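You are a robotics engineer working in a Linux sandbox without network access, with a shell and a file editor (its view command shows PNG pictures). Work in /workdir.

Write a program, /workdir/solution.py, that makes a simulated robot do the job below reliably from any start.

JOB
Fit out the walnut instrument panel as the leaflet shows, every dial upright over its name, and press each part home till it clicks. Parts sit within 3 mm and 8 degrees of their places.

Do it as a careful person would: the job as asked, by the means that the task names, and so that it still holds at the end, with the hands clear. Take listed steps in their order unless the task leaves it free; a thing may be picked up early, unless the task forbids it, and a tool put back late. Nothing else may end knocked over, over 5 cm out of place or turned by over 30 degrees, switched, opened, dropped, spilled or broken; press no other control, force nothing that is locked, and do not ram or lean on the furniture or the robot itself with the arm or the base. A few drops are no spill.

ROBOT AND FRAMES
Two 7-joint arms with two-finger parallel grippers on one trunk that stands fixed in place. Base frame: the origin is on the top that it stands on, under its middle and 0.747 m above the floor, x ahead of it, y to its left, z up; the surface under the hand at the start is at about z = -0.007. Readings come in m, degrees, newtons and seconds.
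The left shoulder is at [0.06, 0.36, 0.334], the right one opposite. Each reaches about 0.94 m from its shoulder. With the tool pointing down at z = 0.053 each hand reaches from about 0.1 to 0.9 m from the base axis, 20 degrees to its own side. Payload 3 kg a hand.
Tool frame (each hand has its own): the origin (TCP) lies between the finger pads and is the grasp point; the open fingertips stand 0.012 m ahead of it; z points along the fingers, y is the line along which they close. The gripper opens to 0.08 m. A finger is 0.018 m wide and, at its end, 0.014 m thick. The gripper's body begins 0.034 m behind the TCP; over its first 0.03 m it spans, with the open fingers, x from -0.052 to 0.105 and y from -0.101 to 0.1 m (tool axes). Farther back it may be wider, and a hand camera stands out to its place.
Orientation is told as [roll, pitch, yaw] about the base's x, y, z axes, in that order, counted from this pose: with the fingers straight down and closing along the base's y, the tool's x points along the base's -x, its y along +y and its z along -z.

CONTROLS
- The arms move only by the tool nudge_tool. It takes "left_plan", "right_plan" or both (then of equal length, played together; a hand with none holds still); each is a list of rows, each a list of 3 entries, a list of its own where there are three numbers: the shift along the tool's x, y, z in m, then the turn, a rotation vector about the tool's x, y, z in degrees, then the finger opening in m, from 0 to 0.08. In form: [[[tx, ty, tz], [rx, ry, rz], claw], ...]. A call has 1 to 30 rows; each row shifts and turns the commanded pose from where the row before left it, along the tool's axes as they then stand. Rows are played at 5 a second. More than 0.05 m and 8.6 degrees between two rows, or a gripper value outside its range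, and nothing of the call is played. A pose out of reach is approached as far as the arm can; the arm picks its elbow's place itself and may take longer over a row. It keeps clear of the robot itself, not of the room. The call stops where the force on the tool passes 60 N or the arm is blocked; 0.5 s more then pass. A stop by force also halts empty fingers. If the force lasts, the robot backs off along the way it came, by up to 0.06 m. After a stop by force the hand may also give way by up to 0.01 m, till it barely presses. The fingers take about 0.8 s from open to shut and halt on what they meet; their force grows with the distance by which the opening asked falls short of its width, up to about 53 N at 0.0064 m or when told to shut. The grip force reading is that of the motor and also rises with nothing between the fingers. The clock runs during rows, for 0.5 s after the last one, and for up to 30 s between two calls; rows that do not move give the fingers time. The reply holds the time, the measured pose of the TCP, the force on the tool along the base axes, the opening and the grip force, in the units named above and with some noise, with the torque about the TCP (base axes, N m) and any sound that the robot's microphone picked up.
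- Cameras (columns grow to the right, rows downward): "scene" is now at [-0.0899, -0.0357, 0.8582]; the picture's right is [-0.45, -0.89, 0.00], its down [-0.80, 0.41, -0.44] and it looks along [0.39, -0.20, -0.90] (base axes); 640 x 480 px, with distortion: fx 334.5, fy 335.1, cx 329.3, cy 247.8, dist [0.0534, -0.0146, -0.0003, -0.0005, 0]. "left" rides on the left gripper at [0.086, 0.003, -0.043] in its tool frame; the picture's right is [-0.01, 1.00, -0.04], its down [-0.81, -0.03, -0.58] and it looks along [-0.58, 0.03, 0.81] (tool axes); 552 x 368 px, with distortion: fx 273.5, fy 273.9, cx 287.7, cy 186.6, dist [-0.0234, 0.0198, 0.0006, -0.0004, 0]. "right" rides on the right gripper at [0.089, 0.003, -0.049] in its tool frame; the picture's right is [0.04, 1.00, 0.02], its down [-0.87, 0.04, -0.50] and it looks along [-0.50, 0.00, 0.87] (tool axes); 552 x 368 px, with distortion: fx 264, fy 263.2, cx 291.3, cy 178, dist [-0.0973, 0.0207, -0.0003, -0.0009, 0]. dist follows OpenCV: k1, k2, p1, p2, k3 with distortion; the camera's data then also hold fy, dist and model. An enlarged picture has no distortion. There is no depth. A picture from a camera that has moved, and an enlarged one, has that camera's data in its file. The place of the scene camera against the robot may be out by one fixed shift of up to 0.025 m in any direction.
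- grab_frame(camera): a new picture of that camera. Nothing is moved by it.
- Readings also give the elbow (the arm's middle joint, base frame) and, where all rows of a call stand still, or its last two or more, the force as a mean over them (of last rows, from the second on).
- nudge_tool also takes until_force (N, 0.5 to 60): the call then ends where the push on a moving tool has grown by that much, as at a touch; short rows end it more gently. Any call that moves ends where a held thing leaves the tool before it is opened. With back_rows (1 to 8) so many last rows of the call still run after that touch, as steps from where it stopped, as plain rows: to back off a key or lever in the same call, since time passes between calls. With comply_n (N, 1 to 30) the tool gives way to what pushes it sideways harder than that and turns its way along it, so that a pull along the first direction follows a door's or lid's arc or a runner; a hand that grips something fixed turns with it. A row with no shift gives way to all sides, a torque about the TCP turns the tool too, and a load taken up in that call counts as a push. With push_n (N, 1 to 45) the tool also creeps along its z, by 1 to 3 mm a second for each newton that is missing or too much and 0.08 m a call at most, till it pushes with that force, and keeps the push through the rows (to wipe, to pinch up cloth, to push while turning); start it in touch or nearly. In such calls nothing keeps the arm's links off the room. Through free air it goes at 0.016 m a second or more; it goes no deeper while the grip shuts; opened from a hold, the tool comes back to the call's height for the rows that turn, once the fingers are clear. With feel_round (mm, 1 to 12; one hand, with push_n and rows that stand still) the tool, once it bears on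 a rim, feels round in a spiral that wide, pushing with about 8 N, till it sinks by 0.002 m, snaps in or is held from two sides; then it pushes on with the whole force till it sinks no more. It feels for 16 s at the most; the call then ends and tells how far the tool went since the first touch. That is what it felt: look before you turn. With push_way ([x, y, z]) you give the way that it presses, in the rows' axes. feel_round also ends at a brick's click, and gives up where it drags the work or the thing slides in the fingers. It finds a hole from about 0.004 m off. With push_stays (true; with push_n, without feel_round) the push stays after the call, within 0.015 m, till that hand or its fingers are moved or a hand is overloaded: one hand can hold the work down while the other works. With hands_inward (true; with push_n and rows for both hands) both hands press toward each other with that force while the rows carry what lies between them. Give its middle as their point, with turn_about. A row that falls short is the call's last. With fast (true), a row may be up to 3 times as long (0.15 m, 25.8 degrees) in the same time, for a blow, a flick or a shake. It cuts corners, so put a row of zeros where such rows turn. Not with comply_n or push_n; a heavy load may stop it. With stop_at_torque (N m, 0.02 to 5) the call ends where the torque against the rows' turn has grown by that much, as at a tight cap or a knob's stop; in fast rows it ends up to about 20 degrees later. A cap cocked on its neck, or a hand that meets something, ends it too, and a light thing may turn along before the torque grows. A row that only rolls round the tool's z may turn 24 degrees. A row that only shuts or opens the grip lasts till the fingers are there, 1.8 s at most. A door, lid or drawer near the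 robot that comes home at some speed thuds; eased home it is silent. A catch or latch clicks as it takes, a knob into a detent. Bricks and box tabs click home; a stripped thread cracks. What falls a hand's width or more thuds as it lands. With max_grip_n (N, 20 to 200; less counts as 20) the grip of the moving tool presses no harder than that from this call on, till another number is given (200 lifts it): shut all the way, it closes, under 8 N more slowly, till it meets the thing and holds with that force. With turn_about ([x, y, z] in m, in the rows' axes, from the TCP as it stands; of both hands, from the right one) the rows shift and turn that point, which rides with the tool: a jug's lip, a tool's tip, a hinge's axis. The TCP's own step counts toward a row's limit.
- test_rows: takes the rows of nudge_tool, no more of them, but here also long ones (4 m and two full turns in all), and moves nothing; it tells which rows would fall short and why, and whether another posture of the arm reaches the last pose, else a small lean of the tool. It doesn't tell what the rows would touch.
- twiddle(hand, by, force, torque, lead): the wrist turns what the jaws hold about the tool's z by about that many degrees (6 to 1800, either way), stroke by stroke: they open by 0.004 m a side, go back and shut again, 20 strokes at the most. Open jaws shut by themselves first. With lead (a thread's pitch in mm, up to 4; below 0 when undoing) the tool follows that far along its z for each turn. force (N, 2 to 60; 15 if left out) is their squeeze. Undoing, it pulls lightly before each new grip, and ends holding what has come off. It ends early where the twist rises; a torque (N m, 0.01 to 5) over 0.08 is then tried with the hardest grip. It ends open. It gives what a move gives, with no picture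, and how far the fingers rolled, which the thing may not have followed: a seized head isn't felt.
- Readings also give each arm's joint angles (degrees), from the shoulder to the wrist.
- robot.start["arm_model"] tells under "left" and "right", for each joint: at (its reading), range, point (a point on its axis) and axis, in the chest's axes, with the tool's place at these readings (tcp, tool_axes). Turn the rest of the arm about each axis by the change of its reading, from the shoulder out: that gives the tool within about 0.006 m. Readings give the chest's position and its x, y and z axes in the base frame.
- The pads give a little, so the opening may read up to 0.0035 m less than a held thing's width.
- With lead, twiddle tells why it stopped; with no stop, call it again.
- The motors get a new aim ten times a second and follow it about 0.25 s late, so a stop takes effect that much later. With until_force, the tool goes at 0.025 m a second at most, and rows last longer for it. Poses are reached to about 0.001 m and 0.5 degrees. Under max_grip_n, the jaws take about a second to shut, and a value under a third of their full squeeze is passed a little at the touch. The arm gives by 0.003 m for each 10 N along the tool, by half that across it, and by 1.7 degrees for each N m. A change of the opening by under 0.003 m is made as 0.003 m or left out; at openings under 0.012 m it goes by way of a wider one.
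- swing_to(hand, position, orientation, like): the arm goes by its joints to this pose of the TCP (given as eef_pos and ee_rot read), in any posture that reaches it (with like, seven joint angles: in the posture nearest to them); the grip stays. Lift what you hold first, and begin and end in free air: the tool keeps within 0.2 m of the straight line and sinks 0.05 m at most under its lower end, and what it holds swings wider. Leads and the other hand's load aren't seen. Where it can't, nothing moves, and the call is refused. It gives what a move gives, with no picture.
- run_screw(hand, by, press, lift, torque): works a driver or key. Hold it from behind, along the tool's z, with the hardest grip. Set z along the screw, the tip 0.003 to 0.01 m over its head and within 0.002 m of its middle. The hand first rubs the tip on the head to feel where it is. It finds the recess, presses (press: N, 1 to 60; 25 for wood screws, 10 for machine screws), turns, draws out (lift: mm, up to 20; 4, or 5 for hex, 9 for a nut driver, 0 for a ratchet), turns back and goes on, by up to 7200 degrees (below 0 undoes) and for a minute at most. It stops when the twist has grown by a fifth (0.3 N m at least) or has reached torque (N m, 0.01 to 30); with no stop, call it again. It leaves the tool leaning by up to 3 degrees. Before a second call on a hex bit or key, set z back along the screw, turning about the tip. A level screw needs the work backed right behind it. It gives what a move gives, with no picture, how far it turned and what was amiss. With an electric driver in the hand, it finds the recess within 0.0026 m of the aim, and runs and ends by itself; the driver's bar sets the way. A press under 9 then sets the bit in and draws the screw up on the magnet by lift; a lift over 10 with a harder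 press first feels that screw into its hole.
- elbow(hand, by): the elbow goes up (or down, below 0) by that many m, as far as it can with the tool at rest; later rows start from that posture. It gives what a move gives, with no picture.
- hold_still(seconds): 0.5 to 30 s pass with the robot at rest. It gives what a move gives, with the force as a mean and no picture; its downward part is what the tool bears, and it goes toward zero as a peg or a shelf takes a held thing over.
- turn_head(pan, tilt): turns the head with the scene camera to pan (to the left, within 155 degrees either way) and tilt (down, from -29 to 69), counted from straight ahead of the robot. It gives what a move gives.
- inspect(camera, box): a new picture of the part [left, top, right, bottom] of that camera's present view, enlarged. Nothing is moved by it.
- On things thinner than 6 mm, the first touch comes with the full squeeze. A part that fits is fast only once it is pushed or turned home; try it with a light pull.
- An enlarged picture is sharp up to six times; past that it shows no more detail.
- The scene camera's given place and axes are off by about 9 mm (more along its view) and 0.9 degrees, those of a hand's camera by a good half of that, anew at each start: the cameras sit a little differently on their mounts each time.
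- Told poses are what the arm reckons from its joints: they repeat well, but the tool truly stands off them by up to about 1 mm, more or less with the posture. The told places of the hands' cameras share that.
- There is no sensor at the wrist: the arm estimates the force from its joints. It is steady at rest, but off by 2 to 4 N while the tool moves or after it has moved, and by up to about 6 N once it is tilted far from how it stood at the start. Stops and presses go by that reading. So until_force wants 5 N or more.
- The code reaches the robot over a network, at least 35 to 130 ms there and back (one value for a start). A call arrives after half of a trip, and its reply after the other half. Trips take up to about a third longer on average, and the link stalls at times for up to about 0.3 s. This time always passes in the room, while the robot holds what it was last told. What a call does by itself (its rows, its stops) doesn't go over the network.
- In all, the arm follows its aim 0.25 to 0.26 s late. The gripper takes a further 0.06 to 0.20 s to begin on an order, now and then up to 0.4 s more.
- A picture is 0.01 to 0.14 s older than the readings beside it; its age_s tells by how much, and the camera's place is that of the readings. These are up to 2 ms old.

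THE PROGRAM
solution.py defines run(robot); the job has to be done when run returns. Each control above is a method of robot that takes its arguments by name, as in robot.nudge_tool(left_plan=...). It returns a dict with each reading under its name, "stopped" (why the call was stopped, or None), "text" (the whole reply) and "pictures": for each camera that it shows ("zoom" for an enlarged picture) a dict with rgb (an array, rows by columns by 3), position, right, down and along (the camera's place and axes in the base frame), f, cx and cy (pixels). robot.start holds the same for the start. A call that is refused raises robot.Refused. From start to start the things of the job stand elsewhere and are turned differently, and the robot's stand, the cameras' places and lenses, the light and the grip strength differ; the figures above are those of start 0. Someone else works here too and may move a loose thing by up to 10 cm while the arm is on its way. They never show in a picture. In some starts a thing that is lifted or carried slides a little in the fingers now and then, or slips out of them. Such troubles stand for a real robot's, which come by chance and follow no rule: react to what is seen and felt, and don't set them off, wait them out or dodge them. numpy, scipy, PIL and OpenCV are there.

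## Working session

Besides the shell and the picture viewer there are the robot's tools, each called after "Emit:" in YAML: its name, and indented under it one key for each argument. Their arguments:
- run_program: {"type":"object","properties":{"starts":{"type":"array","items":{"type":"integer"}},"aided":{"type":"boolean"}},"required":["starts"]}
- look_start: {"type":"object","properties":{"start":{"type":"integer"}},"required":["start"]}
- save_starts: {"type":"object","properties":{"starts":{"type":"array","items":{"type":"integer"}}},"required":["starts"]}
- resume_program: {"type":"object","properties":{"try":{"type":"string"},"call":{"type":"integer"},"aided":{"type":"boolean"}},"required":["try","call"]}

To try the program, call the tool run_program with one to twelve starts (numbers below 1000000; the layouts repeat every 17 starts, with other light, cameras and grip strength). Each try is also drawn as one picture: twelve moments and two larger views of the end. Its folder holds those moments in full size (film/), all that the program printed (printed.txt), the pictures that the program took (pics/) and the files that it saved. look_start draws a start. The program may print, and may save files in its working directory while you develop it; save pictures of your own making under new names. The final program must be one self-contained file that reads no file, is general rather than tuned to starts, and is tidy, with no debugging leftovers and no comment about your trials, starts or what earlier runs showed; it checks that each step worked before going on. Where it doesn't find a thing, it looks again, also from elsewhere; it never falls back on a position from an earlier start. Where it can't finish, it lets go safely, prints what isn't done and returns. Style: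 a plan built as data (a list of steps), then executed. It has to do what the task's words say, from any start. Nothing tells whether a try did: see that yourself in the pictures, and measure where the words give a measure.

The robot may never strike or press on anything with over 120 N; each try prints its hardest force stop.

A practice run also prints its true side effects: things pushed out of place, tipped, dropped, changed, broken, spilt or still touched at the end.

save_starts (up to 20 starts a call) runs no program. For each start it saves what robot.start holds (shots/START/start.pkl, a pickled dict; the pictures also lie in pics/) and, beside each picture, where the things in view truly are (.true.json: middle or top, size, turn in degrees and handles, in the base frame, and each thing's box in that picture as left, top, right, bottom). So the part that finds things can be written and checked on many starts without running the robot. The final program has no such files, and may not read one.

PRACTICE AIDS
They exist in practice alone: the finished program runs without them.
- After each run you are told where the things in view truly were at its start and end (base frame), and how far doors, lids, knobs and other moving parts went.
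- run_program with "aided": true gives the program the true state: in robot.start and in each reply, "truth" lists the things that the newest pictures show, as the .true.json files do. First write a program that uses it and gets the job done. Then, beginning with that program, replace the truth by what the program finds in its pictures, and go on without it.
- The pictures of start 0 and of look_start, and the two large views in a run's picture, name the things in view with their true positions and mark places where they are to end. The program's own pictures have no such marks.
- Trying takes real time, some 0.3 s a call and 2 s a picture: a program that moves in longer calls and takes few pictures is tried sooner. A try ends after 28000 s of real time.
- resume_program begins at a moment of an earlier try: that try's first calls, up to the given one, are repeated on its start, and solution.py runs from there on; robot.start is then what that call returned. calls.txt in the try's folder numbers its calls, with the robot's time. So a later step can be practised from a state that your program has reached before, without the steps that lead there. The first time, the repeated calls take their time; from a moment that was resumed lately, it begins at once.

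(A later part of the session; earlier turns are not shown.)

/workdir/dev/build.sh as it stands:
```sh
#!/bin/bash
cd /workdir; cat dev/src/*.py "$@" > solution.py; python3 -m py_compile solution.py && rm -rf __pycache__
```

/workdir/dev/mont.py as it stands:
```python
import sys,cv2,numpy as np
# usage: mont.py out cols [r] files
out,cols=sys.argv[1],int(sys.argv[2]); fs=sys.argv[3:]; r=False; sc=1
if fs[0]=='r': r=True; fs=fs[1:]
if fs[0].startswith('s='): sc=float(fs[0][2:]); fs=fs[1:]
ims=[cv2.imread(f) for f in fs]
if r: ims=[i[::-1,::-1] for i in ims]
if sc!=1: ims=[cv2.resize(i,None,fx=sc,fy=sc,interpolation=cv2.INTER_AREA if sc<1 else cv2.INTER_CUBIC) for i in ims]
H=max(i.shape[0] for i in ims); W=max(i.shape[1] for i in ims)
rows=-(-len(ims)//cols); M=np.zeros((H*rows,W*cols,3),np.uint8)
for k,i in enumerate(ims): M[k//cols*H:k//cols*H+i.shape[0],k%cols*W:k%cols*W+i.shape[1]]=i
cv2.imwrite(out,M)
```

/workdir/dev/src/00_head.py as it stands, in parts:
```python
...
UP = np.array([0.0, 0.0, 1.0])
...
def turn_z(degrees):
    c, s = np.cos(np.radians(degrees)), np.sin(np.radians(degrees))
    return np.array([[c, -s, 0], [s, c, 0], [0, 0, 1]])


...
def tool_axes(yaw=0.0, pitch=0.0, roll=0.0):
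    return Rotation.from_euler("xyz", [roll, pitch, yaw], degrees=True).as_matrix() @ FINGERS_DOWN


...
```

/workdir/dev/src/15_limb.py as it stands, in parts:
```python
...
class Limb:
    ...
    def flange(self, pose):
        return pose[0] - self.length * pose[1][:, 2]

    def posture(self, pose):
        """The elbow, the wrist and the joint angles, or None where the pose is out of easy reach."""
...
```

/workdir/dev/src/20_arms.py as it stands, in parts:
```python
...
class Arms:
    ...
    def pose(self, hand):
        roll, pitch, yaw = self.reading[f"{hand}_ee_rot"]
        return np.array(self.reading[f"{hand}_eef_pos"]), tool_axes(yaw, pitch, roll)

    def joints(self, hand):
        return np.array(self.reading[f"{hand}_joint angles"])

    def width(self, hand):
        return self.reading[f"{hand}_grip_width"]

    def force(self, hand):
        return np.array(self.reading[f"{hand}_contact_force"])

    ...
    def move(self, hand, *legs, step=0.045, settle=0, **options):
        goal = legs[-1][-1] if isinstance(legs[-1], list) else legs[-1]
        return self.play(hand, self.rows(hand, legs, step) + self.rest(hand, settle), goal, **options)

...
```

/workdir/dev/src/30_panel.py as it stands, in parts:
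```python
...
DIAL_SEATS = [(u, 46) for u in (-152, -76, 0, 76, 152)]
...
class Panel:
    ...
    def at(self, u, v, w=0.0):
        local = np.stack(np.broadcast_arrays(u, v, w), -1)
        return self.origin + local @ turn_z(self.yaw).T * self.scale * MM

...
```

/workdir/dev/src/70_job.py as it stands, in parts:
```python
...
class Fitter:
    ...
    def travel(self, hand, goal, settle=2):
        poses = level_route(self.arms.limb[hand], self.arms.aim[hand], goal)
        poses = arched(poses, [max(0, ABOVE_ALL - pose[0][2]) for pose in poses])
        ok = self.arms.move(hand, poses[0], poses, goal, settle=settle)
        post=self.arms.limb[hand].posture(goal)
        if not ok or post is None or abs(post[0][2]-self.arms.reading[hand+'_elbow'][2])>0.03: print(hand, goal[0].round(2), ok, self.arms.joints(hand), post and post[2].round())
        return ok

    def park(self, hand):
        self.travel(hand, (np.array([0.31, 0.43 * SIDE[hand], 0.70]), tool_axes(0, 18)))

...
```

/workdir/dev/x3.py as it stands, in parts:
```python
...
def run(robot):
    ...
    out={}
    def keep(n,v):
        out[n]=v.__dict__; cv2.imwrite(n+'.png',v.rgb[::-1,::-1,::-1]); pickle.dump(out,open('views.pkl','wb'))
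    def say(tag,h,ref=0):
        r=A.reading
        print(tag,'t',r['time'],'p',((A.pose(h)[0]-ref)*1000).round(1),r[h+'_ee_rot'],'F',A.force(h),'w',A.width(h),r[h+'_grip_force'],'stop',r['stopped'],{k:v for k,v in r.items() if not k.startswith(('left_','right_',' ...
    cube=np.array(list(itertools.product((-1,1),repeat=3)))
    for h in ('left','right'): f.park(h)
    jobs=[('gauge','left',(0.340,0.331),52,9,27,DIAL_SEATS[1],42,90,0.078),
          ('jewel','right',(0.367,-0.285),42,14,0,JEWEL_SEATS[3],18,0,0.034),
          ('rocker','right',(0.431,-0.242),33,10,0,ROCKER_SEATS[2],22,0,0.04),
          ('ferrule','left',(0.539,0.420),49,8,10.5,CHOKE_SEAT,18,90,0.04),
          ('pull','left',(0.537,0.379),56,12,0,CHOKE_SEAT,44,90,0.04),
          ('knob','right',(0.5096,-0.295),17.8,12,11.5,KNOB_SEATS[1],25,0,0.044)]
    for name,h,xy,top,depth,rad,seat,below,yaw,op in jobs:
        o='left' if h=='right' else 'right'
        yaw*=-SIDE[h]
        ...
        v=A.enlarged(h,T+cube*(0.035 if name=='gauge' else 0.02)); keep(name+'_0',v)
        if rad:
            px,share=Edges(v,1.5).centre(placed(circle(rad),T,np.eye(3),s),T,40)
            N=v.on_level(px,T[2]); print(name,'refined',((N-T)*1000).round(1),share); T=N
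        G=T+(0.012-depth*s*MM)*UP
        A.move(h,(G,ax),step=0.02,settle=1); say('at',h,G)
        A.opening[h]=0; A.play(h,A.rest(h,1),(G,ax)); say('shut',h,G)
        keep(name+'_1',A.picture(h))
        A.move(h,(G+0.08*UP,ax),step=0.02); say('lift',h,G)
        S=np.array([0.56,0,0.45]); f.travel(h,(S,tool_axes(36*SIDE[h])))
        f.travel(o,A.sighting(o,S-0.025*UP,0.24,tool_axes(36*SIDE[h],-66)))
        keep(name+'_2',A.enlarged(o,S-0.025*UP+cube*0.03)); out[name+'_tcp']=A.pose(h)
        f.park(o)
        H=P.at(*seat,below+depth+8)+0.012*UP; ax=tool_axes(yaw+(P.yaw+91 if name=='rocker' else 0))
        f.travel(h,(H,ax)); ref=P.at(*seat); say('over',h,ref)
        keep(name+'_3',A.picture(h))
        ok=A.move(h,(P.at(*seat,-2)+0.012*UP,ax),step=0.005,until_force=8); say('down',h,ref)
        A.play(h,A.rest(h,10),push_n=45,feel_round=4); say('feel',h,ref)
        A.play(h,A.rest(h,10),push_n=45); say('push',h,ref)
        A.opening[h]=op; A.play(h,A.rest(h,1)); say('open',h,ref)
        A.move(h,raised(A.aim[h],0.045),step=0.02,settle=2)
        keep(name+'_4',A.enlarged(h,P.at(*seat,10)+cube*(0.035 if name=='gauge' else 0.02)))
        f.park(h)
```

Emit:
run_program:
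  starts: [2]
  aided: true

```text
start 2: the program ran to its end; ended at 285 s after 116 calls; force stops 12, the hardest at 119 N; side effects: none; picture: runs/014_start2/film.png
truly, at the start (base frame, m): cream choke pull middle [0.537, 0.379, 0.027], turned 19.0 degrees; fuel gauge middle [0.318, 0.433, 0.016], turned -60.0 degrees; oil gauge middle [0.204, 0.362, 0.02], turned -64.0 degrees; dash clock middle [0.216, 0.291, 0.023], turned -72.0 degrees; water gauge middle [0.463, 0.321, 0.018], turned -100.0 degrees; volt gauge middle [0.34, 0.331, 0.021], turned -87.0 degrees; green warning jewel middle [0.325, -0.323, 0.021], turned -152.0 degrees; red warning jewel middle [0.362, -0.327, 0.021], turned 54.0 degrees; blue warning jewel middle [0.367, -0.285, 0.021], turned 19.0 degrees; yellow warning jewel middle [0.33, -0.281, 0.021], turned -29.0 degrees; orange warning jewel middle [0.358, -0.368, 0.021], turned -35.0 degrees; green warning jewel middle [0.321, -0.364, 0.021], turned -143.0 degrees; black dash rocker middle [0.431, -0.242, 0.013], turned -91.0 degrees; red dash rocker middle [0.431, -0.293, 0.013], turned -107.0 degrees; black dash rocker middle [0.422, -0.362, 0.013], turned -61.0 degrees; black dash rocker middle [0.522, -0.253, 0.013], turned -118.0 degrees
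truly, at the end (base frame, m): cream choke pull middle [0.255, 0.012, 0.054], turned 14.0 degrees; fuel gauge middle [0.318, 0.433, 0.016], turned -60.0 degrees; oil gauge middle [0.204, 0.362, 0.02], turned -64.0 degrees; dash clock middle [0.216, 0.291, 0.023], turned -72.0 degrees; water gauge middle [0.463, 0.321, 0.018], turned -100.0 degrees; volt gauge middle [0.34, 0.331, 0.021], turned -87.0 degrees; green warning jewel middle [0.325, -0.323, 0.021], turned -152.0 degrees; red warning jewel middle [0.362, -0.327, 0.021], turned 54.0 degrees; blue warning jewel middle [0.429, -0.003, 0.006], turned -7.0 degrees; yellow warning jewel middle [0.33, -0.281, 0.021], turned -29.0 degrees; orange warning jewel middle [0.358, -0.369, 0.021], turned -35.0 degrees; green warning jewel middle [0.321, -0.365, 0.021], turned -143.0 degrees; black dash rocker middle [0.464, -0.172, 0.007], turned 74.0 degrees; red dash rocker middle [0.431, -0.293, 0.013], turned -107.0 degrees; black dash rocker middle [0.422, -0.362, 0.013], turned -61.0 degrees; black dash rocker middle [0.527, -0.244, 0.007], turned -118.0 degrees
w lies on the row's line, as far along as the tool got {'stops so far': '10, the hardest at 88 N'}
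feel t 229.8 p [ 0.5 -0.4 13.9] [-0.7, 0.5, -90.6] F [ 0.7 -0.8  0.9] w 0.019 41.3 stop stopped in row 10 (left hand): it sank and bears again, or is held from two sides; the commanded pose is now the measured one {'the left tool went since the first touch': [-0.0005, 0.0008, -0.0009], 'stops so far': '10, the hardest at 88 N'}
push t 232.5 p [ 0.6 -0.4 13.5] [-0.7, 0.4, -90.6] F [-10.7   5.8  44. ] w 0.019 41.2 stop None {'stops so far': '10, the hardest at 88 N'}
open t 234.1 p [ 0.7 -0.5 13.4] [-0.6, 0.6, -90.6] F [-1.  -2.1 -1.2] w 0.04 0.0 stop None {'stops so far': '10, the hardest at 88 N'}
knob refined [ 0.9 -1.2  0. ] 1.0
at t 249.2 p [ 0.7  0.2 -0.2] [0.0, -0.1, 0.1] F [-0.8  0.   1.9] w 0.0442 0.0 stop None {'stops so far': '10, the hardest at 88 N'}
shut t 250.4 p [ 0.6  0.2 -0.2] [-0.1, -0.1, 0.1] F [-0.8  0.   1.9] w 0.0226 41.0 stop None {'stops so far': '10, the hardest at 88 N'}
lift t 252.4 p [ 0.7 -0.3 80.3] [-0.1, -0.1, 0.1] F [ 1.4 -0.2  0.6] w 0.0226 40.4 stop None {'stops so far': '10, the hardest at 88 N'}
left [0.43 0.1  0.49] True [ 146.2   81.7 -128.3  152.9  106.1   57.5  -61.3] [ 37. -40.   0. 161.   7.  -8.  -6.]
over t 270.3 p [ 0.6 -0.2 54.5] [0.0, 0.1, 0.1] F [ 1.5 -0.1  1.6] w 0.0226 40.9 stop None {'stops so far': '10, the hardest at 88 N'}
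down t 272.9 p [-0.2  0.1 19.2] [0.0, 0.0, 0.1] F [ 2.2  0.7 -5. ] w 0.0226 41.5 stop stopped in row 9 (right hand): the force on the tool changed by as much as was asked; the commanded pose now lies on the row's line, as far along as the tool got {'heard': 'snap', 'stops so far': '10, the hardest at 88 N'}
feel t 275.6 p [ 0.7  0.3 17.5] [-0.2, -0.1, -0.4] F [-4.6  0.   5.6] w 0.0229 40.4 stop stopped in row 10 (right hand): the force on the tool passed its limit at 119 N (the readings are from after the stop); the commanded pose is now the measured one {'the right tool went since the first touch': [0.0009, 0.0, -0.0019], 'stops so far': '11, the hardest at 119 N'}
push t 276.7 p [ 0.7  0.3 17.4] [-0.3, -0.1, -0.4] F [-0.4  0.8  4. ] w 0.0226 40.5 stop stopped in row 2 (right hand): the force on the tool passed its limit at 74 N (the readings are from after the stop); the commanded pose is now the measured one {'stops so far': '12, the hardest at 119 N'}
open t 277.7 p [ 0.7  0.3 17.3] [-0.3, -0.2, -0.4] F [1.6 0.7 1.6] w 0.0437 0.1 stop None {'stops so far': '12, the hardest at 119 N'}
```

```bash
cd /workdir && sed -e 's/stopped in row/row/; s/the commanded pose.*got//; s/the commanded pose is now the measured one//; s/the force on the tool//' runs/014_start2/printed.txt | cut -c1-330 | head -42; python3 dev/mont.py v/a.png 5 s=0.7 runs/014_start2/{gauge,jewel,rocker,ferrule,pull,knob}_?.png
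```

```text
gauge refined [-0.4 -0.7  0. ] 0.5625
at t 14.6 p [ 0.9  0.2 30.7] [0.0, -0.1, -89.9] F [-1.7 -1.1  0.3] w 0.0801 0.1 stop None {'left hand out of reach, approached as far as the arm can': "row 2 (row 2: the arm would meet the robot's body; short by 0.01 m and 0.0 degrees)"}
shut t 16.3 p [ 1.   0.2 30.7] [0.0, -0.1, -89.9] F [-1.6 -1.1  0.3] w 0.0 31.5 stop None {}
lift t 17.8 p [ 0.5  0.5 80.2] [0.0, -0.1, -89.9] F [-1.2 -2.4 -1.5] w 0.0 31.3 stop None {}
over t 38.1 p [ 0.3  0.5 65.9] [0.2, 0.0, -90.1] F [-0.8 -0.2  0.2] w 0.0 31.8 stop None {}
down t 41.5 p [ 0.2 -0.4 10.2] [0.2, -0.1, -90.1] F [-1.2 -2.  -0.7] w 0.0 31.9 stop None {}
feel t 44.9 p [  0.7  -0.2 -22.9] [0.2, -0.2, -90.0] F [ 0.1 -0.9  0.6] w 0.0 0.0 stop row 10 (left hand):  passed its limit at 60 N (the readings are from after the stop);  {'stops so far': '1, the hardest at 60 N'}
push t 47.5 p [  0.8  -0.6 -22.9] [0.5, -1.0, -90.0] F [-11.2  11.4  48.2] w 0.0 0.1 stop None {'stops so far': '1, the hardest at 60 N'}
open t 54.1 p [  0.8  -0.7 -21.2] [0.5, -1.1, -89.5] F [ 0.4 -0.5  2.8] w 0.0005 0.0 stop None {'stops so far': '1, the hardest at 60 N'}
left [0.31 0.43 0.7 ] False [ 62.3  13.1 -14.8 155.6  15.7  12.2 -56.3] [ -9. -24.  -1.  83.  -6. 138. -14.]
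at t 64.4 p [-0.3 -0.2 -0.2] [0.1, 0.0, -0.3] F [ 1.6 -0.5  0.9] w 0.0338 0.1 stop None {'stops so far': '2, the hardest at 70 N'}
shut t 65.6 p [-0.3 -0.2  0. ] [0.1, 0.0, -0.3] F [ 1.9 -0.9  0.3] w 0.0151 41.4 stop None {'stops so far': '2, the hardest at 70 N'}
lift t 67.4 p [-0.6 -0.4 80.7] [0.1, -0.1, 0.2] F [1.6 0.4 0.3] w 0.0151 41.0 stop None {'stops so far': '2, the hardest at 70 N'}
left [0.43 0.1  0.49] False [ 62.7  12.5 -15.4 155.8  14.8  12.6 -55.3] [ 37. -40.   0. 161.   7.  -8.  -6.]
left [0.31 0.43 0.7 ] False [ 63.9  12.  -16.8 156.   13.2  13.1 -53.4] [ -9. -24.  -1.  83.  -6. 138. -14.]
right [ 0.3  -0.02  0.11] False [ 26.8 -24.6  26.7 144.4  12.7  58.5  44.8] [ 62.   4.  -7. 154.   1.  22.  54.]
over t 77.8 p [ -0.   -0.5 249.6] [0.0, 0.0, -0.2] F [ 0.  -0.4 -0.4] w 0.0151 40.7 stop None {'right hand out of reach, approached as far as the arm can': 'row 12 (row 12: the arm would meet the other arm; short by 0.045 m and 0.0 degrees)', 'stops so far': '4, the hardest at 88 N'}
down t 79.0 p [ 1.000e-01 -5.000e-01  2.497e+02] [0.0, 0.0, -0.2] F [ 0.  -0.3 -0.4] w 0.0151 41.1 stop None {'right hand out of reach, approached as far as the arm can': 'row 2 (row 2: the arm would meet the other arm; short by 0.005 m and 0.0 degrees)', 'stops so far': '4, the hardest at 88 N'}
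feel t 91.6 p [ -0.   -0.4 248.3] [0.0, 0.0, -0.2] F [ 0.8 -0.6  0.2] w 0.0151 41.2 stop None {'right hand out of reach, approached as far as the arm can': "row 1, 2, 3, 4, 5, 6, 7, 8, 9, 10 (row 1: the arm would meet the robot's body; short by 0.0 m and 0.0 degrees)", 'stops so far': '4, the hardest at 88 N'}
push t 93.5 p [-7.000e-01 -2.000e-01  2.468e+02] [0.0, 0.1, -0.2] F [ 1.5 -2.2  0.9] w 0.0151 40.5 stop None {'right hand out of reach, approached as far as the arm can': "row 1 (row 1: the arm would meet the robot's body; short by 0.0 m and 0.0 degrees)", 'stops so far': '4, the hardest at 88 N'}
open t 94.5 p [-8.000e-01 -2.000e-01  2.468e+02] [0.0, 0.1, -0.2] F [ 1.5 -2.1  1. ] w 0.0341 0.0 stop None {'heard': 'thud', 'stops so far': '4, the hardest at 88 N'}
at t 107.6 p [-0.2 -0.5 -0.3] [0.0, 0.0, 0.0] F [ 1.  -0.9  1.3] w 0.04 0.0 stop None {'stops so far': '4, the hardest at 88 N'}
shut t 108.8 p [ 0.6 -0.6 -0.4] [0.0, 0.0, 0.0] F [ 0.6 -1.4  1.1] w 0.0203 41.1 stop None {'stops so far': '4, the hardest at 88 N'}
lift t 110.8 p [ 0.2  0.2 80.2] [0.0, 0.0, 0.0] F [ 2.5 -0.9  1.1] w 0.0203 41.3 stop None {'stops so far': '4, the hardest at 88 N'}
left [0.43 0.1  0.49] False [ 63.   12.3 -15.8 155.9  14.2  12.7 -54.7] [ 37. -40.   0. 161.   7.  -8.  -6.]
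left [0.31 0.43 0.7 ] False [ 63.1  12.3 -15.9 155.9  14.   12.7 -54.4] [ -9. -24.  -1.  83.  -6. 138. -14.]
right [ 0.26 -0.04  0.11] False [  4.  -46.1  48.8 148.2  35.2  69.9  25.4] [ 40.  -1.  18. 161.   1.  20.  54.]
over t 120.3 p [ -0.7   0.5 255.3] [0.1, -0.2, 3.6] F [ 1.3 -1.3  1.7] w 0.0203 41.0 stop None {'right hand out of reach, approached as far as the arm can': 'row 12 (row 12: the arm would meet the other arm; short by 0.006 m and 0.0 degrees)', 'stops so far': '6, the hardest at 88 N'}
down t 121.5 p [ -0.7   0.4 254.3] [0.1, -0.1, 3.5] F [ 1.  -0.4  1.2] w 0.0203 40.8 stop None {'right hand out of reach, approached as far as the arm can': 'row 2 (row 2: the arm would meet the other arm; short by 0.005 m and 0.0 degrees)', 'stops so far': '6, the hardest at 88 N'}
feel t 134.2 p [ -0.6   0.5 254.3] [0.1, -0.1, 3.5] F [ 0.9 -0.3  1.3] w 0.0203 40.7 stop None {'right hand out of reach, approached as far as the arm can': "row 1, 2, 3, 4, 5, 6, 7, 8, 9, 10 (row 1: the arm would meet the robot's body; short by 0.0 m and 0.0 degrees)", 'stops so far': '6, the hardest at 88 N'}
push t 135.0 p [ -0.7   0.5 254.3] [0.1, -0.1, 3.5] F [ 0.8 -0.3  1.2] w 0.0203 41.1 stop None {'right hand out of reach, approached as far as the arm can': "row 1 (row 1: the arm would meet the robot's body; short by 0.0 m and 0.0 degrees)", 'stops so far': '6, the hardest at 88 N'}
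open t 136.0 p [ -0.6   0.5 254.3] [0.1, -0.1, 3.5] F [ 0.9 -0.3  1.3] w 0.0403 0.0 stop None {'heard': 'thud', 'stops so far': '6, the hardest at 88 N'}
left [0.54 0.42 0.09] False [ 63.8  11.1 -17.  156.2  12.2  13.8 -53. ] [ -5.  16.  -2. 141.   1.  23. -98.]
ferrule refined [ -81.2 -122.3    0. ] 0.0
at t 144.4 p [-113.9 -209.1   19.6] [0.0, 0.1, -88.8] F [-1.7 -2.6 -0.4] w 0.0203 0.1 stop row 3 (left hand):  passed its limit at 84 N (the readings are from after the stop);  {'stops so far': '8, the hardest at 88 N'}
shut t 145.8 p [-113.9 -209.1   19.5] [0.0, 0.1, -88.8] F [-1.4 -1.3 -0.1] w 0.0 31.6 stop None {'stops so far': '8, the hardest at 88 N'}
lift t 147.2 p [-110.1 -201.3   23.2] [-0.7, -0.9, -90.8] F [-1.1 -4.  -0.1] w 0.0 31.6 stop row 4 (left hand):  passed its limit at 71 N (the readings are from after the stop);  {'stops so far': '9, the hardest at 88 N'}
over t 168.3 p [ 0.7 -0.5 41.9] [0.4, 0.2, -89.7] F [-1.1 -2.9  0.3] w 0.0 31.9 stop None {'stops so far': '9, the hardest at 88 N'}
down t 170.9 p [ 0.6 -0.8 11.5] [-0.1, 0.1, -89.8] F [-1.5 -0.7  1.7] w 0.0 31.7 stop row 8 (left hand):  changed by as much as was asked;  {'stops so far': '9, the hardest at 88 N'}
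feel t 173.7 p [ 1.2 -2.9 11.6] [-0.1, 0.1, -89.8] F [-2.1 -1.1  1.2] w 0.0 32.0 stop row 10 (left hand):  passed its limit at 60 N (the readings are from after the stop);  {'the left tool went since the first touch': [0.0006, -0.0018, 0.0], 'stops so far': '10, the hardest at 88 N'}
push t 176.3 p [ 1.1 -2.6 11.6] [0.0, 0.0, -89.8] F [-10.5  12.8  46.3] w 0.0 32.3 stop None {'stops so far': '10, the hardest at 88 N'}
open t 178.0 p [ 1.3 -2.5 11.7] [-0.1, 0.2, -89.7] F [-0.6 -0.9  1. ] w 0.04 0.1 stop None {'stops so far': '10, the hardest at 88 N'}
```

View /workdir/v/a.png

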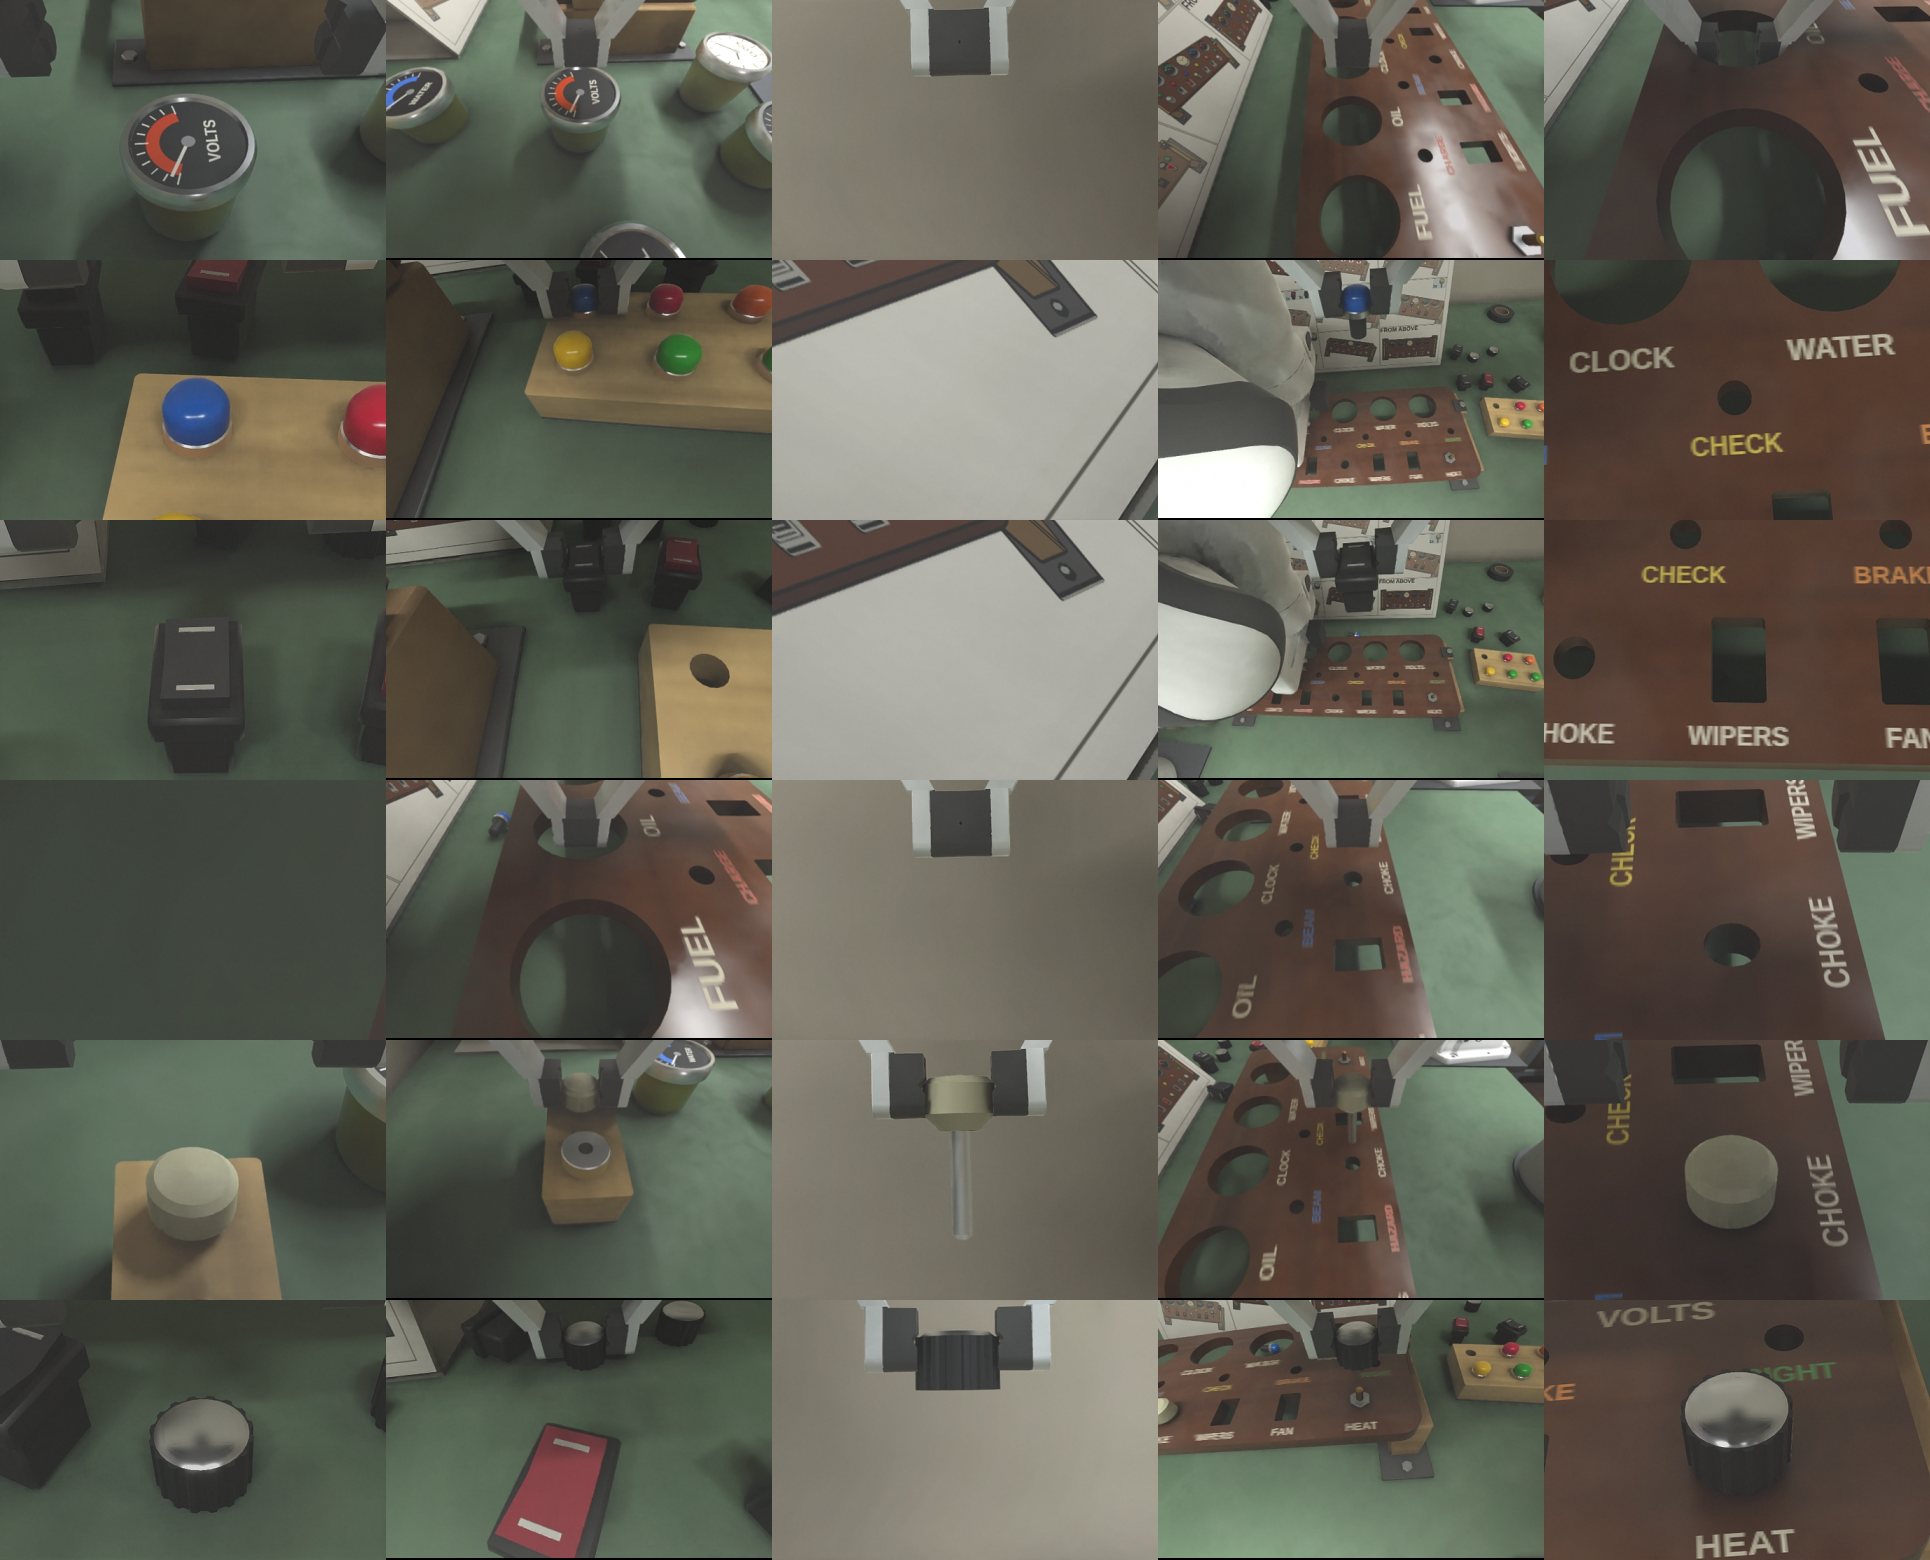

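```bash
cd /workdir
cat > dev/x4.py <<'E'
import re,pickle
def run(robot):
    f=Fitter(robot); A=f.arms
    for h in ('left','right'): f.park(h)
    h='left'; L=A.limb[h]
    f.travel(h,(np.array([0.5,0.36,0.38]),tool_axes(-45)))
    def rows(poses):
        R=[];p,a=A.aim[h]
        for q,b in poses:
            R.append([((q-p)@a).tolist(),Rotation.from_matrix(a.T@b).as_rotvec(degrees=True).tolist(),0.08]); p,a=q,b
        return R
    first=True
    for az in (0,-50,40):
      for z in (0.03,0.09):
        for yaw,pitch in ((0,0),(-45,0),(-90,0),(-135,0),(45,0),(0,15),(0,30),(-45,25),(45,25),(-180,-20)):
            if az and (z>0.05 or yaw in (-135,45)): continue
            ax=tool_axes(yaw+az,pitch); d=turn_z(az)[:,0]
            rs=np.arange(0.38,0.11,-0.01)
            poses=[(L.shoulder*[1,1,0]+d*0.44+0.2*UP,ax)]+[(L.shoulder*[1,1,0]+d*r+z*UP,ax) for r in rs]
            r=robot.test_rows(left_plan=rows(poses))
            t=r.get('left hand would fall short','')
            if first: print(r['text']); first=False
            m=re.search(r'\(row (\d+): ([^;]*);([^)]*)',t)
            mine=[round(rr,2) for rr,p in zip(rs,poses[1:]) if L.posture(p) is not None]
            k=int(m[1])-2 if m else None
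            print(az,z,yaw,pitch,'first short r',m and round(rs[k],2),'flange r',m and round(np.linalg.norm((L.flange(poses[k+1])-L.shoulder)[:2]),3),m and m[2][:40],m and m[3][:20],'mine',min(mine,default=None))
E
dev/build.sh dev/x4.py
```

```text
(no output)
```

Emit:
run_program:
  starts: [2]
  aided: true

```text
start 2: the program ran to its end; ended at 16 s after 37 calls; force stops 0; side effects: none; picture: runs/015_start2/film.png
truly, at the start (base frame, m): cream choke pull middle [0.537, 0.379, 0.027], turned 19.0 degrees; fuel gauge middle [0.318, 0.433, 0.016], turned -60.0 degrees; oil gauge middle [0.204, 0.362, 0.02], turned -64.0 degrees; dash clock middle [0.216, 0.291, 0.023], turned -72.0 degrees; water gauge middle [0.463, 0.321, 0.018], turned -100.0 degrees; volt gauge middle [0.34, 0.331, 0.021], turned -87.0 degrees; green warning jewel middle [0.325, -0.323, 0.021], turned -152.0 degrees; red warning jewel middle [0.362, -0.327, 0.021], turned 54.0 degrees; blue warning jewel middle [0.367, -0.285, 0.021], turned 19.0 degrees; yellow warning jewel middle [0.33, -0.281, 0.021], turned -29.0 degrees; orange warning jewel middle [0.358, -0.368, 0.021], turned -35.0 degrees; green warning jewel middle [0.321, -0.364, 0.021], turned -143.0 degrees; black dash rocker middle [0.431, -0.242, 0.013], turned -91.0 degrees; red dash rocker middle [0.431, -0.293, 0.013], turned -107.0 degrees; black dash rocker middle [0.422, -0.362, 0.013], turned -61.0 degrees; black dash rocker middle [0.522, -0.253, 0.013], turned -118.0 degrees
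truly, at the end (base frame, m): cream choke pull middle [0.537, 0.379, 0.027], turned 19.0 degrees; fuel gauge middle [0.318, 0.433, 0.016], turned -60.0 degrees; oil gauge middle [0.204, 0.362, 0.02], turned -64.0 degrees; dash clock middle [0.216, 0.291, 0.023], turned -72.0 degrees; water gauge middle [0.463, 0.321, 0.018], turned -100.0 degrees; volt gauge middle [0.34, 0.331, 0.021], turned -87.0 degrees; green warning jewel middle [0.325, -0.323, 0.021], turned -152.0 degrees; red warning jewel middle [0.362, -0.327, 0.021], turned 54.0 degrees; blue warning jewel middle [0.367, -0.285, 0.021], turned 19.0 degrees; yellow warning jewel middle [0.33, -0.281, 0.021], turned -29.0 degrees; orange warning jewel middle [0.358, -0.368, 0.021], turned -35.0 degrees; green warning jewel middle [0.321, -0.364, 0.021], turned -143.0 degrees; black dash rocker middle [0.431, -0.242, 0.013], turned -91.0 degrees; red dash rocker middle [0.431, -0.293, 0.013], turned -107.0 degrees; black dash rocker middle [0.422, -0.362, 0.013], turned -61.0 degrees; black dash rocker middle [0.522, -0.253, 0.013], turned -118.0 degrees
is at the shoulder  short by 0.005 m an mine 0.28
0 0.09 -135 0 first short r 0.25 flange r 0.25 joint 4 at its end (1 is at the shoulder  short by 0.005 m an mine 0.28
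0 0.09 45 0 first short r 0.25 flange r 0.25 joint 4 at its end (1 is at the shoulder  short by 0.005 m an mine 0.28
0 0.09 0 15 first short r 0.2 flange r 0.254 joint 4 at its end (1 is at the shoulder  short by 0.009 m an mine 0.24
0 0.09 0 30 first short r 0.15 flange r 0.254 the arm would meet the robot's body  short by 0.005 m an mine 0.19
0 0.09 -45 25 first short r 0.19 flange r 0.259 the arm would meet the robot's body  short by 0.006 m an mine 0.22
0 0.09 45 25 first short r 0.18 flange r 0.25 the arm would meet the robot's body  short by 0.005 m an mine 0.22
0 0.09 -180 -20 first short r 0.2 flange r 0.271 the arm would meet the robot's body  short by 0.01 m and mine 0.22
-50 0.03 0 0 first short r 0.21 flange r 0.21 the arm would meet the robot's body  short by 0.004 m an mine 0.23
-50 0.03 -45 0 first short r 0.16 flange r 0.16 the arm would meet the robot's body  short by 0.009 m an mine 0.23
-50 0.03 -90 0 first short r 0.2 flange r 0.2 the arm would meet the robot's body  short by 0.009 m an mine 0.23
-50 0.03 0 15 first short r 0.18 flange r 0.234 the arm would meet the robot's body  short by 0.013 m an mine 0.21
-50 0.03 0 30 first short r 0.16 flange r 0.264 joint 4 at its end (1 is at the shoulder  short by 0.009 m an mine 0.16
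-50 0.03 -45 25 first short r 0.15 flange r 0.221 joint 4 at its end (1 is at the shoulder  short by 0.01 m and mine 0.19
-50 0.03 -180 -20 first short r 0.12 flange r 0.511 the arm would meet the robot's body  short by 0.042 m an mine 0.19
40 0.03 0 0 first short r 0.2 flange r 0.2 joint 4, 6 at its end (1 is at the shoul  short by 0.011 m an mine 0.23
40 0.03 -45 0 first short r 0.16 flange r 0.16 the arm would meet the robot's body  short by 0.005 m an mine 0.23
40 0.03 -90 0 first short r 0.2 flange r 0.2 joint 4, 6 at its end (1 is at the shoul  short by 0.011 m an mine 0.23
40 0.03 0 15 first short r 0.18 flange r 0.234 the arm would meet the robot's body  short by 0.005 m an mine 0.21
40 0.03 0 30 first short r 0.16 flange r 0.264 joint 4 at its end (1 is at the shoulder  short by 0.008 m an mine 0.16
40 0.03 -45 25 first short r 0.15 flange r 0.221 joint 4 at its end (1 is at the shoulder  short by 0.01 m and mine 0.19
40 0.03 -180 -20 first short r 0.19 flange r 0.261 joint 4, 7 at its end (1 is at the shoul  short by 0.004 m an mine 0.19
```

```bash
cd /workdir && head -c 3000 runs/015_start2/printed.txt
```

```text
left hand would fall short: row 20, 21, 22, 23, 24, 25, 26, 27, 28 (row 20: joint 4, 6 at its end (1 is at the shoulder); short by 0.01 m and 0.0 degrees; no clear posture reaches the last pose from here)
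0 0.03 0 0 first short r 0.2 flange r 0.2 joint 4, 6 at its end (1 is at the shoul  short by 0.01 m and mine 0.23
0 0.03 -45 0 first short r 0.16 flange r 0.16 the arm would meet the robot's body  short by 0.009 m an mine 0.23
0 0.03 -90 0 first short r 0.2 flange r 0.2 joint 4, 6 at its end (1 is at the shoul  short by 0.01 m and mine 0.23
0 0.03 -135 0 first short r 0.15 flange r 0.15 the arm would meet the robot's body  short by 0.01 m and mine 0.23
0 0.03 45 0 first short r 0.17 flange r 0.17 the arm would meet the robot's body  short by 0.004 m an mine 0.23
0 0.03 0 15 first short r 0.18 flange r 0.234 the arm would meet the robot's body  short by 0.01 m and mine 0.21
0 0.03 0 30 first short r 0.16 flange r 0.264 joint 4 at its end (1 is at the shoulder  short by 0.009 m an mine 0.16
0 0.03 -45 25 first short r 0.16 flange r 0.23 the arm would meet the robot's body  short by 0.005 m an mine 0.19
0 0.03 45 25 first short r 0.15 flange r 0.221 joint 4 at its end (1 is at the shoulder  short by 0.01 m and mine 0.19
0 0.03 -180 -20 first short r 0.2 flange r 0.271 joint 4 at its end (1 is at the shoulder  short by 0.008 m an mine 0.19
0 0.09 0 0 first short r 0.25 flange r 0.25 joint 4 at its end (1 is at the shoulder  short by 0.005 m an mine 0.28
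0 0.09 -45 0 first short r 0.25 flange r 0.25 joint 4 at its end (1 is at the shoulder  short by 0.005 m an mine 0.28
0 0.09 -90 0 first short r 0.25 flange r 0.25 joint 4 at its end (1 is at the shoulder  short by 0.005 m an mine 0.28
0 0.09 -135 0 first short r 0.25 flange r 0.25 joint 4 at its end (1 is at the shoulder  short by 0.005 m an mine 0.28
0 0.09 45 0 first short r 0.25 flange r 0.25 joint 4 at its end (1 is at the shoulder  short by 0.005 m an mine 0.28
0 0.09 0 15 first short r 0.2 flange r 0.254 joint 4 at its end (1 is at the shoulder  short by 0.009 m an mine 0.24
0 0.09 0 30 first short r 0.15 flange r 0.254 the arm would meet the robot's body  short by 0.005 m an mine 0.19
0 0.09 -45 25 first short r 0.19 flange r 0.259 the arm would meet the robot's body  short by 0.006 m an mine 0.22
0 0.09 45 25 first short r 0.18 flange r 0.25 the arm would meet the robot's body  short by 0.005 m an mine 0.22
0 0.09 -180 -20 first short r 0.2 flange r 0.271 the arm would meet the robot's body  short by 0.01 m and mine 0.22
-50 0.03 0 0 first short r 0.21 flange r 0.21 the arm would meet the robot's body  short by 0.004 m an mine 0.23
-50 0.03 -45 0 first short r 0.16 flange r 0.16 the arm would meet the robot's body  short by 0.009 m an mine 0.23
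-50 0.03 -90 0 first short r 0.2 flange r 0.2 the arm would meet the robot's body  short by 0.009 m an mine 0.23
-50 0.03 0 15 first short r 0.18 flange r 0.234 the arm would meet the robot's body  short by 0.013 m an mine 0.21
-50 0.03 0 30 first sho
```

```bash
cd /workdir && head -12 runs/014_start2/calls.txt | cut -c1-400; cat > dev/x4.py <<'E'
import re,pickle
def run(robot):
    f=Fitter(robot); A=f.arms
    for h in ('left','right'): f.park(h)
    h='left'; L=A.limb[h]
    def say(t):
        r=A.reading; po=L.posture(A.pose(h))
        print(t,A.pose(h)[0],A.joints(h),po and po[2].round(),r['stopped'],[v for k,v in r.items() if 'reach' in k])
    ax=tool_axes(-90); T=np.array([0.34,0.331,0.046])
    f.travel(h,(T+0.045*UP,ax)); say('hover')
    cv2.imwrite('s1.png',robot.grab_frame(camera='scene')['pictures']['scene']['rgb'][...,::-1])
    print(robot.test_rows(left_plan=A.rows(h,[(T+0.004*UP,ax)],0.02))['text'])
    print(robot.test_rows(left_plan=A.rows(h,[(T+0.004*UP,ax)],0.005))['text'])
    A.move(h,(T+0.004*UP,ax),step=0.02); say('down')
    A.move(h,(T+0.004*UP,ax),step=0.02); say('down')
    A.move(h,(T+0.045*UP,ax),step=0.02); say('up')
    po=L.posture((T+0.045*UP,ax))
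    try:
        A.reading=robot.swing_to(hand=h,position=(T+0.045*UP).tolist(),orientation=[0,0,-90],like=po[2].tolist()); A.aim[h]=A.pose(h); say('swing')
    except robot.Refused as e: print(e)
    A.move(h,(T+0.004*UP,ax),step=0.02); say('down')
    A.move(h,(T+0.045*UP,ax),step=0.02); say('up')
    for dx in (0.1,0.05,0.02,0,-0.01,-0.02,-0.03):
        A.move(h,(T+[dx,0,0.035],ax),step=0.02); say(dx)
    print(L.limits.tolist(),L.length,L.offset,L.upper,L.fore)
E
dev/build.sh dev/x4.py
```

```text
1 3.8 s nudge_tool
2 7.6 s nudge_tool
3 13.5 s nudge_tool
4 13.6 s inspect
5 14.6 s nudge_tool
6 16.3 s nudge_tool
7 16.4 s grab_frame
8 17.8 s nudge_tool
9 23.9 s nudge_tool
10 27.9 s nudge_tool
11 28.0 s inspect
12 32.1 s nudge_tool
```

Emit:
run_program:
  starts: [2]
  aided: true

```text
start 2: the program ran to its end; ended at 33 s after 19 calls; force stops 0; side effects: none; picture: runs/016_start2/film.png
truly, at the start (base frame, m): cream choke pull middle [0.537, 0.379, 0.027], turned 19.0 degrees; fuel gauge middle [0.318, 0.433, 0.016], turned -60.0 degrees; oil gauge middle [0.204, 0.362, 0.02], turned -64.0 degrees; dash clock middle [0.216, 0.291, 0.023], turned -72.0 degrees; water gauge middle [0.463, 0.321, 0.018], turned -100.0 degrees; volt gauge middle [0.34, 0.331, 0.021], turned -87.0 degrees; green warning jewel middle [0.325, -0.323, 0.021], turned -152.0 degrees; red warning jewel middle [0.362, -0.327, 0.021], turned 54.0 degrees; blue warning jewel middle [0.367, -0.285, 0.021], turned 19.0 degrees; yellow warning jewel middle [0.33, -0.281, 0.021], turned -29.0 degrees; orange warning jewel middle [0.358, -0.368, 0.021], turned -35.0 degrees; green warning jewel middle [0.321, -0.364, 0.021], turned -143.0 degrees; black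 dash rocker middle [0.431, -0.242, 0.013], turned -91.0 degrees; red dash rocker middle [0.431, -0.293, 0.013], turned -107.0 degrees; black dash rocker middle [0.422, -0.362, 0.013], turned -61.0 degrees; black dash rocker middle [0.522, -0.253, 0.013], turned -118.0 degrees
truly, at the end (base frame, m): cream choke pull middle [0.537, 0.379, 0.027], turned 19.0 degrees; fuel gauge middle [0.318, 0.433, 0.016], turned -60.0 degrees; oil gauge middle [0.204, 0.362, 0.02], turned -64.0 degrees; dash clock middle [0.216, 0.291, 0.023], turned -72.0 degrees; water gauge middle [0.463, 0.321, 0.018], turned -100.0 degrees; volt gauge middle [0.406, 0.379, 0.021], turned -88.0 degrees; green warning jewel middle [0.325, -0.323, 0.021], turned -152.0 degrees; red warning jewel middle [0.362, -0.327, 0.021], turned 54.0 degrees; blue warning jewel middle [0.367, -0.285, 0.021], turned 19.0 degrees; yellow warning jewel middle [0.33, -0.281, 0.021], turned -29.0 degrees; orange warning jewel middle [0.358, -0.368, 0.021], turned -35.0 degrees; green warning jewel middle [0.321, -0.364, 0.021], turned -143.0 degrees; black dash rocker middle [0.431, -0.242, 0.013], turned -91.0 degrees; red dash rocker middle [0.431, -0.293, 0.013], turned -107.0 degrees; black dash rocker middle [0.422, -0.362, 0.013], turned -61.0 degrees; black dash rocker middle [0.522, -0.253, 0.013], turned -118.0 degrees
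hover [0.3407 0.3316 0.0913] [ 59.5 -14.6 -69.7 173.3 -49.5  18.  -51.6] [ -57.  -22.   81.  171.   62.   24. -126.] None []
left hand would fall short: row 2, 3, 4 (row 2: the arm would meet the robot's body; short by 0.011 m and 0.0 degrees; another posture of the arm reaches the last pose)
left hand would fall short: row 4, 5, 6, 7, 8, 9 (row 4: the arm would meet the robot's body; short by 0.004 m and 0.0 degrees; another posture of the arm reaches the last pose)
down [0.3406 0.3316 0.081 ] [ 63.2  -8.7 -71.  173.8 -42.2  12.3 -56.2] [ -63.  -15.   86.  171.   59.   18. -124.] None ["row 2 (row 2: the arm would meet the robot's body; short by 0.011 m and 0.0 degrees)"]
down [0.3404 0.3317 0.0799] [ 63.9  -8.2 -71.5 173.8 -41.5  11.8 -56.7] [ -64.  -15.   87.  171.   59.   17. -124.] None ["row 1 (row 1: the arm would meet the robot's body; short by 0.007 m and 0.0 degrees)"]
up [0.3403 0.3315 0.0914] [ 57.3 -13.6 -66.7 173.6 -47.2  17.2 -52.7] [ 68. -22. -82. 171. -63.  25. -42.] None []
swing [0.3399 0.3311 0.0908] [ -54.6  -19.5   79.3  172.1   60.6   22.  -124.7] [ 68. -22. -82. 172. -64.  24. -42.] None []
down [0.3401 0.3314 0.0505] [ -98.1  -15.5  124.2  167.4   72.9   13.3 -135.3] [-24.   7.  16. 172. -45.   3. -52.] None []
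up [0.3399 0.3306 0.0915] [ -54.2  -19.8   78.8  172.    58.8   22.8 -122.6] [ 68. -22. -82. 171. -63.  25. -42.] None []
0.1 [0.4402 0.3306 0.08  ] [-101.4  -20.   116.3  155.2   50.    24.  -121. ] [  4.   7.   1. 159.   1.  15. -86.] None []
0.05 [0.3894 0.3315 0.0803] [ -87.3  -12.8  104.4  164.6   46.6   17.6 -118.1] [  0.   1.   5. 168.   1.  11. -86.] None []
0.02 [0.3604 0.3311 0.0813] [ -70.1  -11.1   89.7  169.8   48.5   14.9 -118.1] [ -64.   -6.   79.  171.   34.   11. -108.] None []
0 [0.3401 0.331  0.0811] [ -59.3  -12.4   82.   172.4   54.4   15.2 -120.6] [ -63.  -17.   88.  171.   62.   19. -126.] None []
-0.01 [0.3309 0.3302 0.0814] [ -55.3  -14.1   79.9  173.5   56.4   16.5 -120.8] [ -61.  -25.   89.  171.   71.   26. -130.] None []
-0.02 [0.3193 0.3312 0.0813] [ -55.4  -20.9   84.4  173.8   69.4   22.4 -129.4] None None []
-0.03 [0.3099 0.3315 0.0808] [ -55.   -39.3   91.   173.8   83.1   39.6 -134.9] None None []
[[-164.0, 164.0], [-99.0, 99.0], [-164.0, 164.0], [6.0, 174.0], [-164.0, 164.0], [-33.0, 179.0], [-209.0, 119.0]] 0.20700055000000006 0.08797080488876073 0.3265885484826435 0.3927384880553471
```

```bash
cd /workdir
python3 - <<'E'
s=open('/workdir/dev/x3.py').read()
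s=s.replace("(0.340,0.331),52,9,27,DIAL_SEATS[1],42,90,0.078","(0.463,0.321),44,9,27,DIAL_SEATS[1],42,90,0.078")
a=s.index("        ok=A.move(h,(P.at(*seat,-2)"); b=s.index("        A.opening[h]=op; A.play")
s=s[:a]+'''        A.move(h,(P.at(*seat,24 if name in('knob','pull') else 14)+0.012*UP,ax),step=0.004,until_force=8); say('down',h,ref)
        log=[]
        for k in range(40):
            A.reading=r=robot.nudge_tool(**{h+'_plan':[[[0,0,0.0015],[0,0,0],0]]})
            log.append('%.1f/%.0f%s'%((A.pose(h)[0]-ref)[2]*1000,A.force(h)[2],r.get('heard','')))
            if A.force(h)[2]>45 or r['stopped']: break
        print(' '.join(log)); say('end',h,ref)
        A.reading=robot.nudge_tool(**{h+'_plan':[[[0,0,-0.006],[0,0,0],0]]*2}); say('eased',h,ref)
'''+s[b:]
s=s.replace("say('lift',h,G)","say('lift',h,G)\n        if A.width(h)<0.005: return")
s=s.replace("r[h+'_ee_rot'],'F'","'F'").replace("'stop',r['stopped']","(r['stopped'] or '')[:70]")
open('/workdir/dev/x3.py','w').write(s)
E
dev/build.sh dev/x3.py
```

```text
(no output)
```

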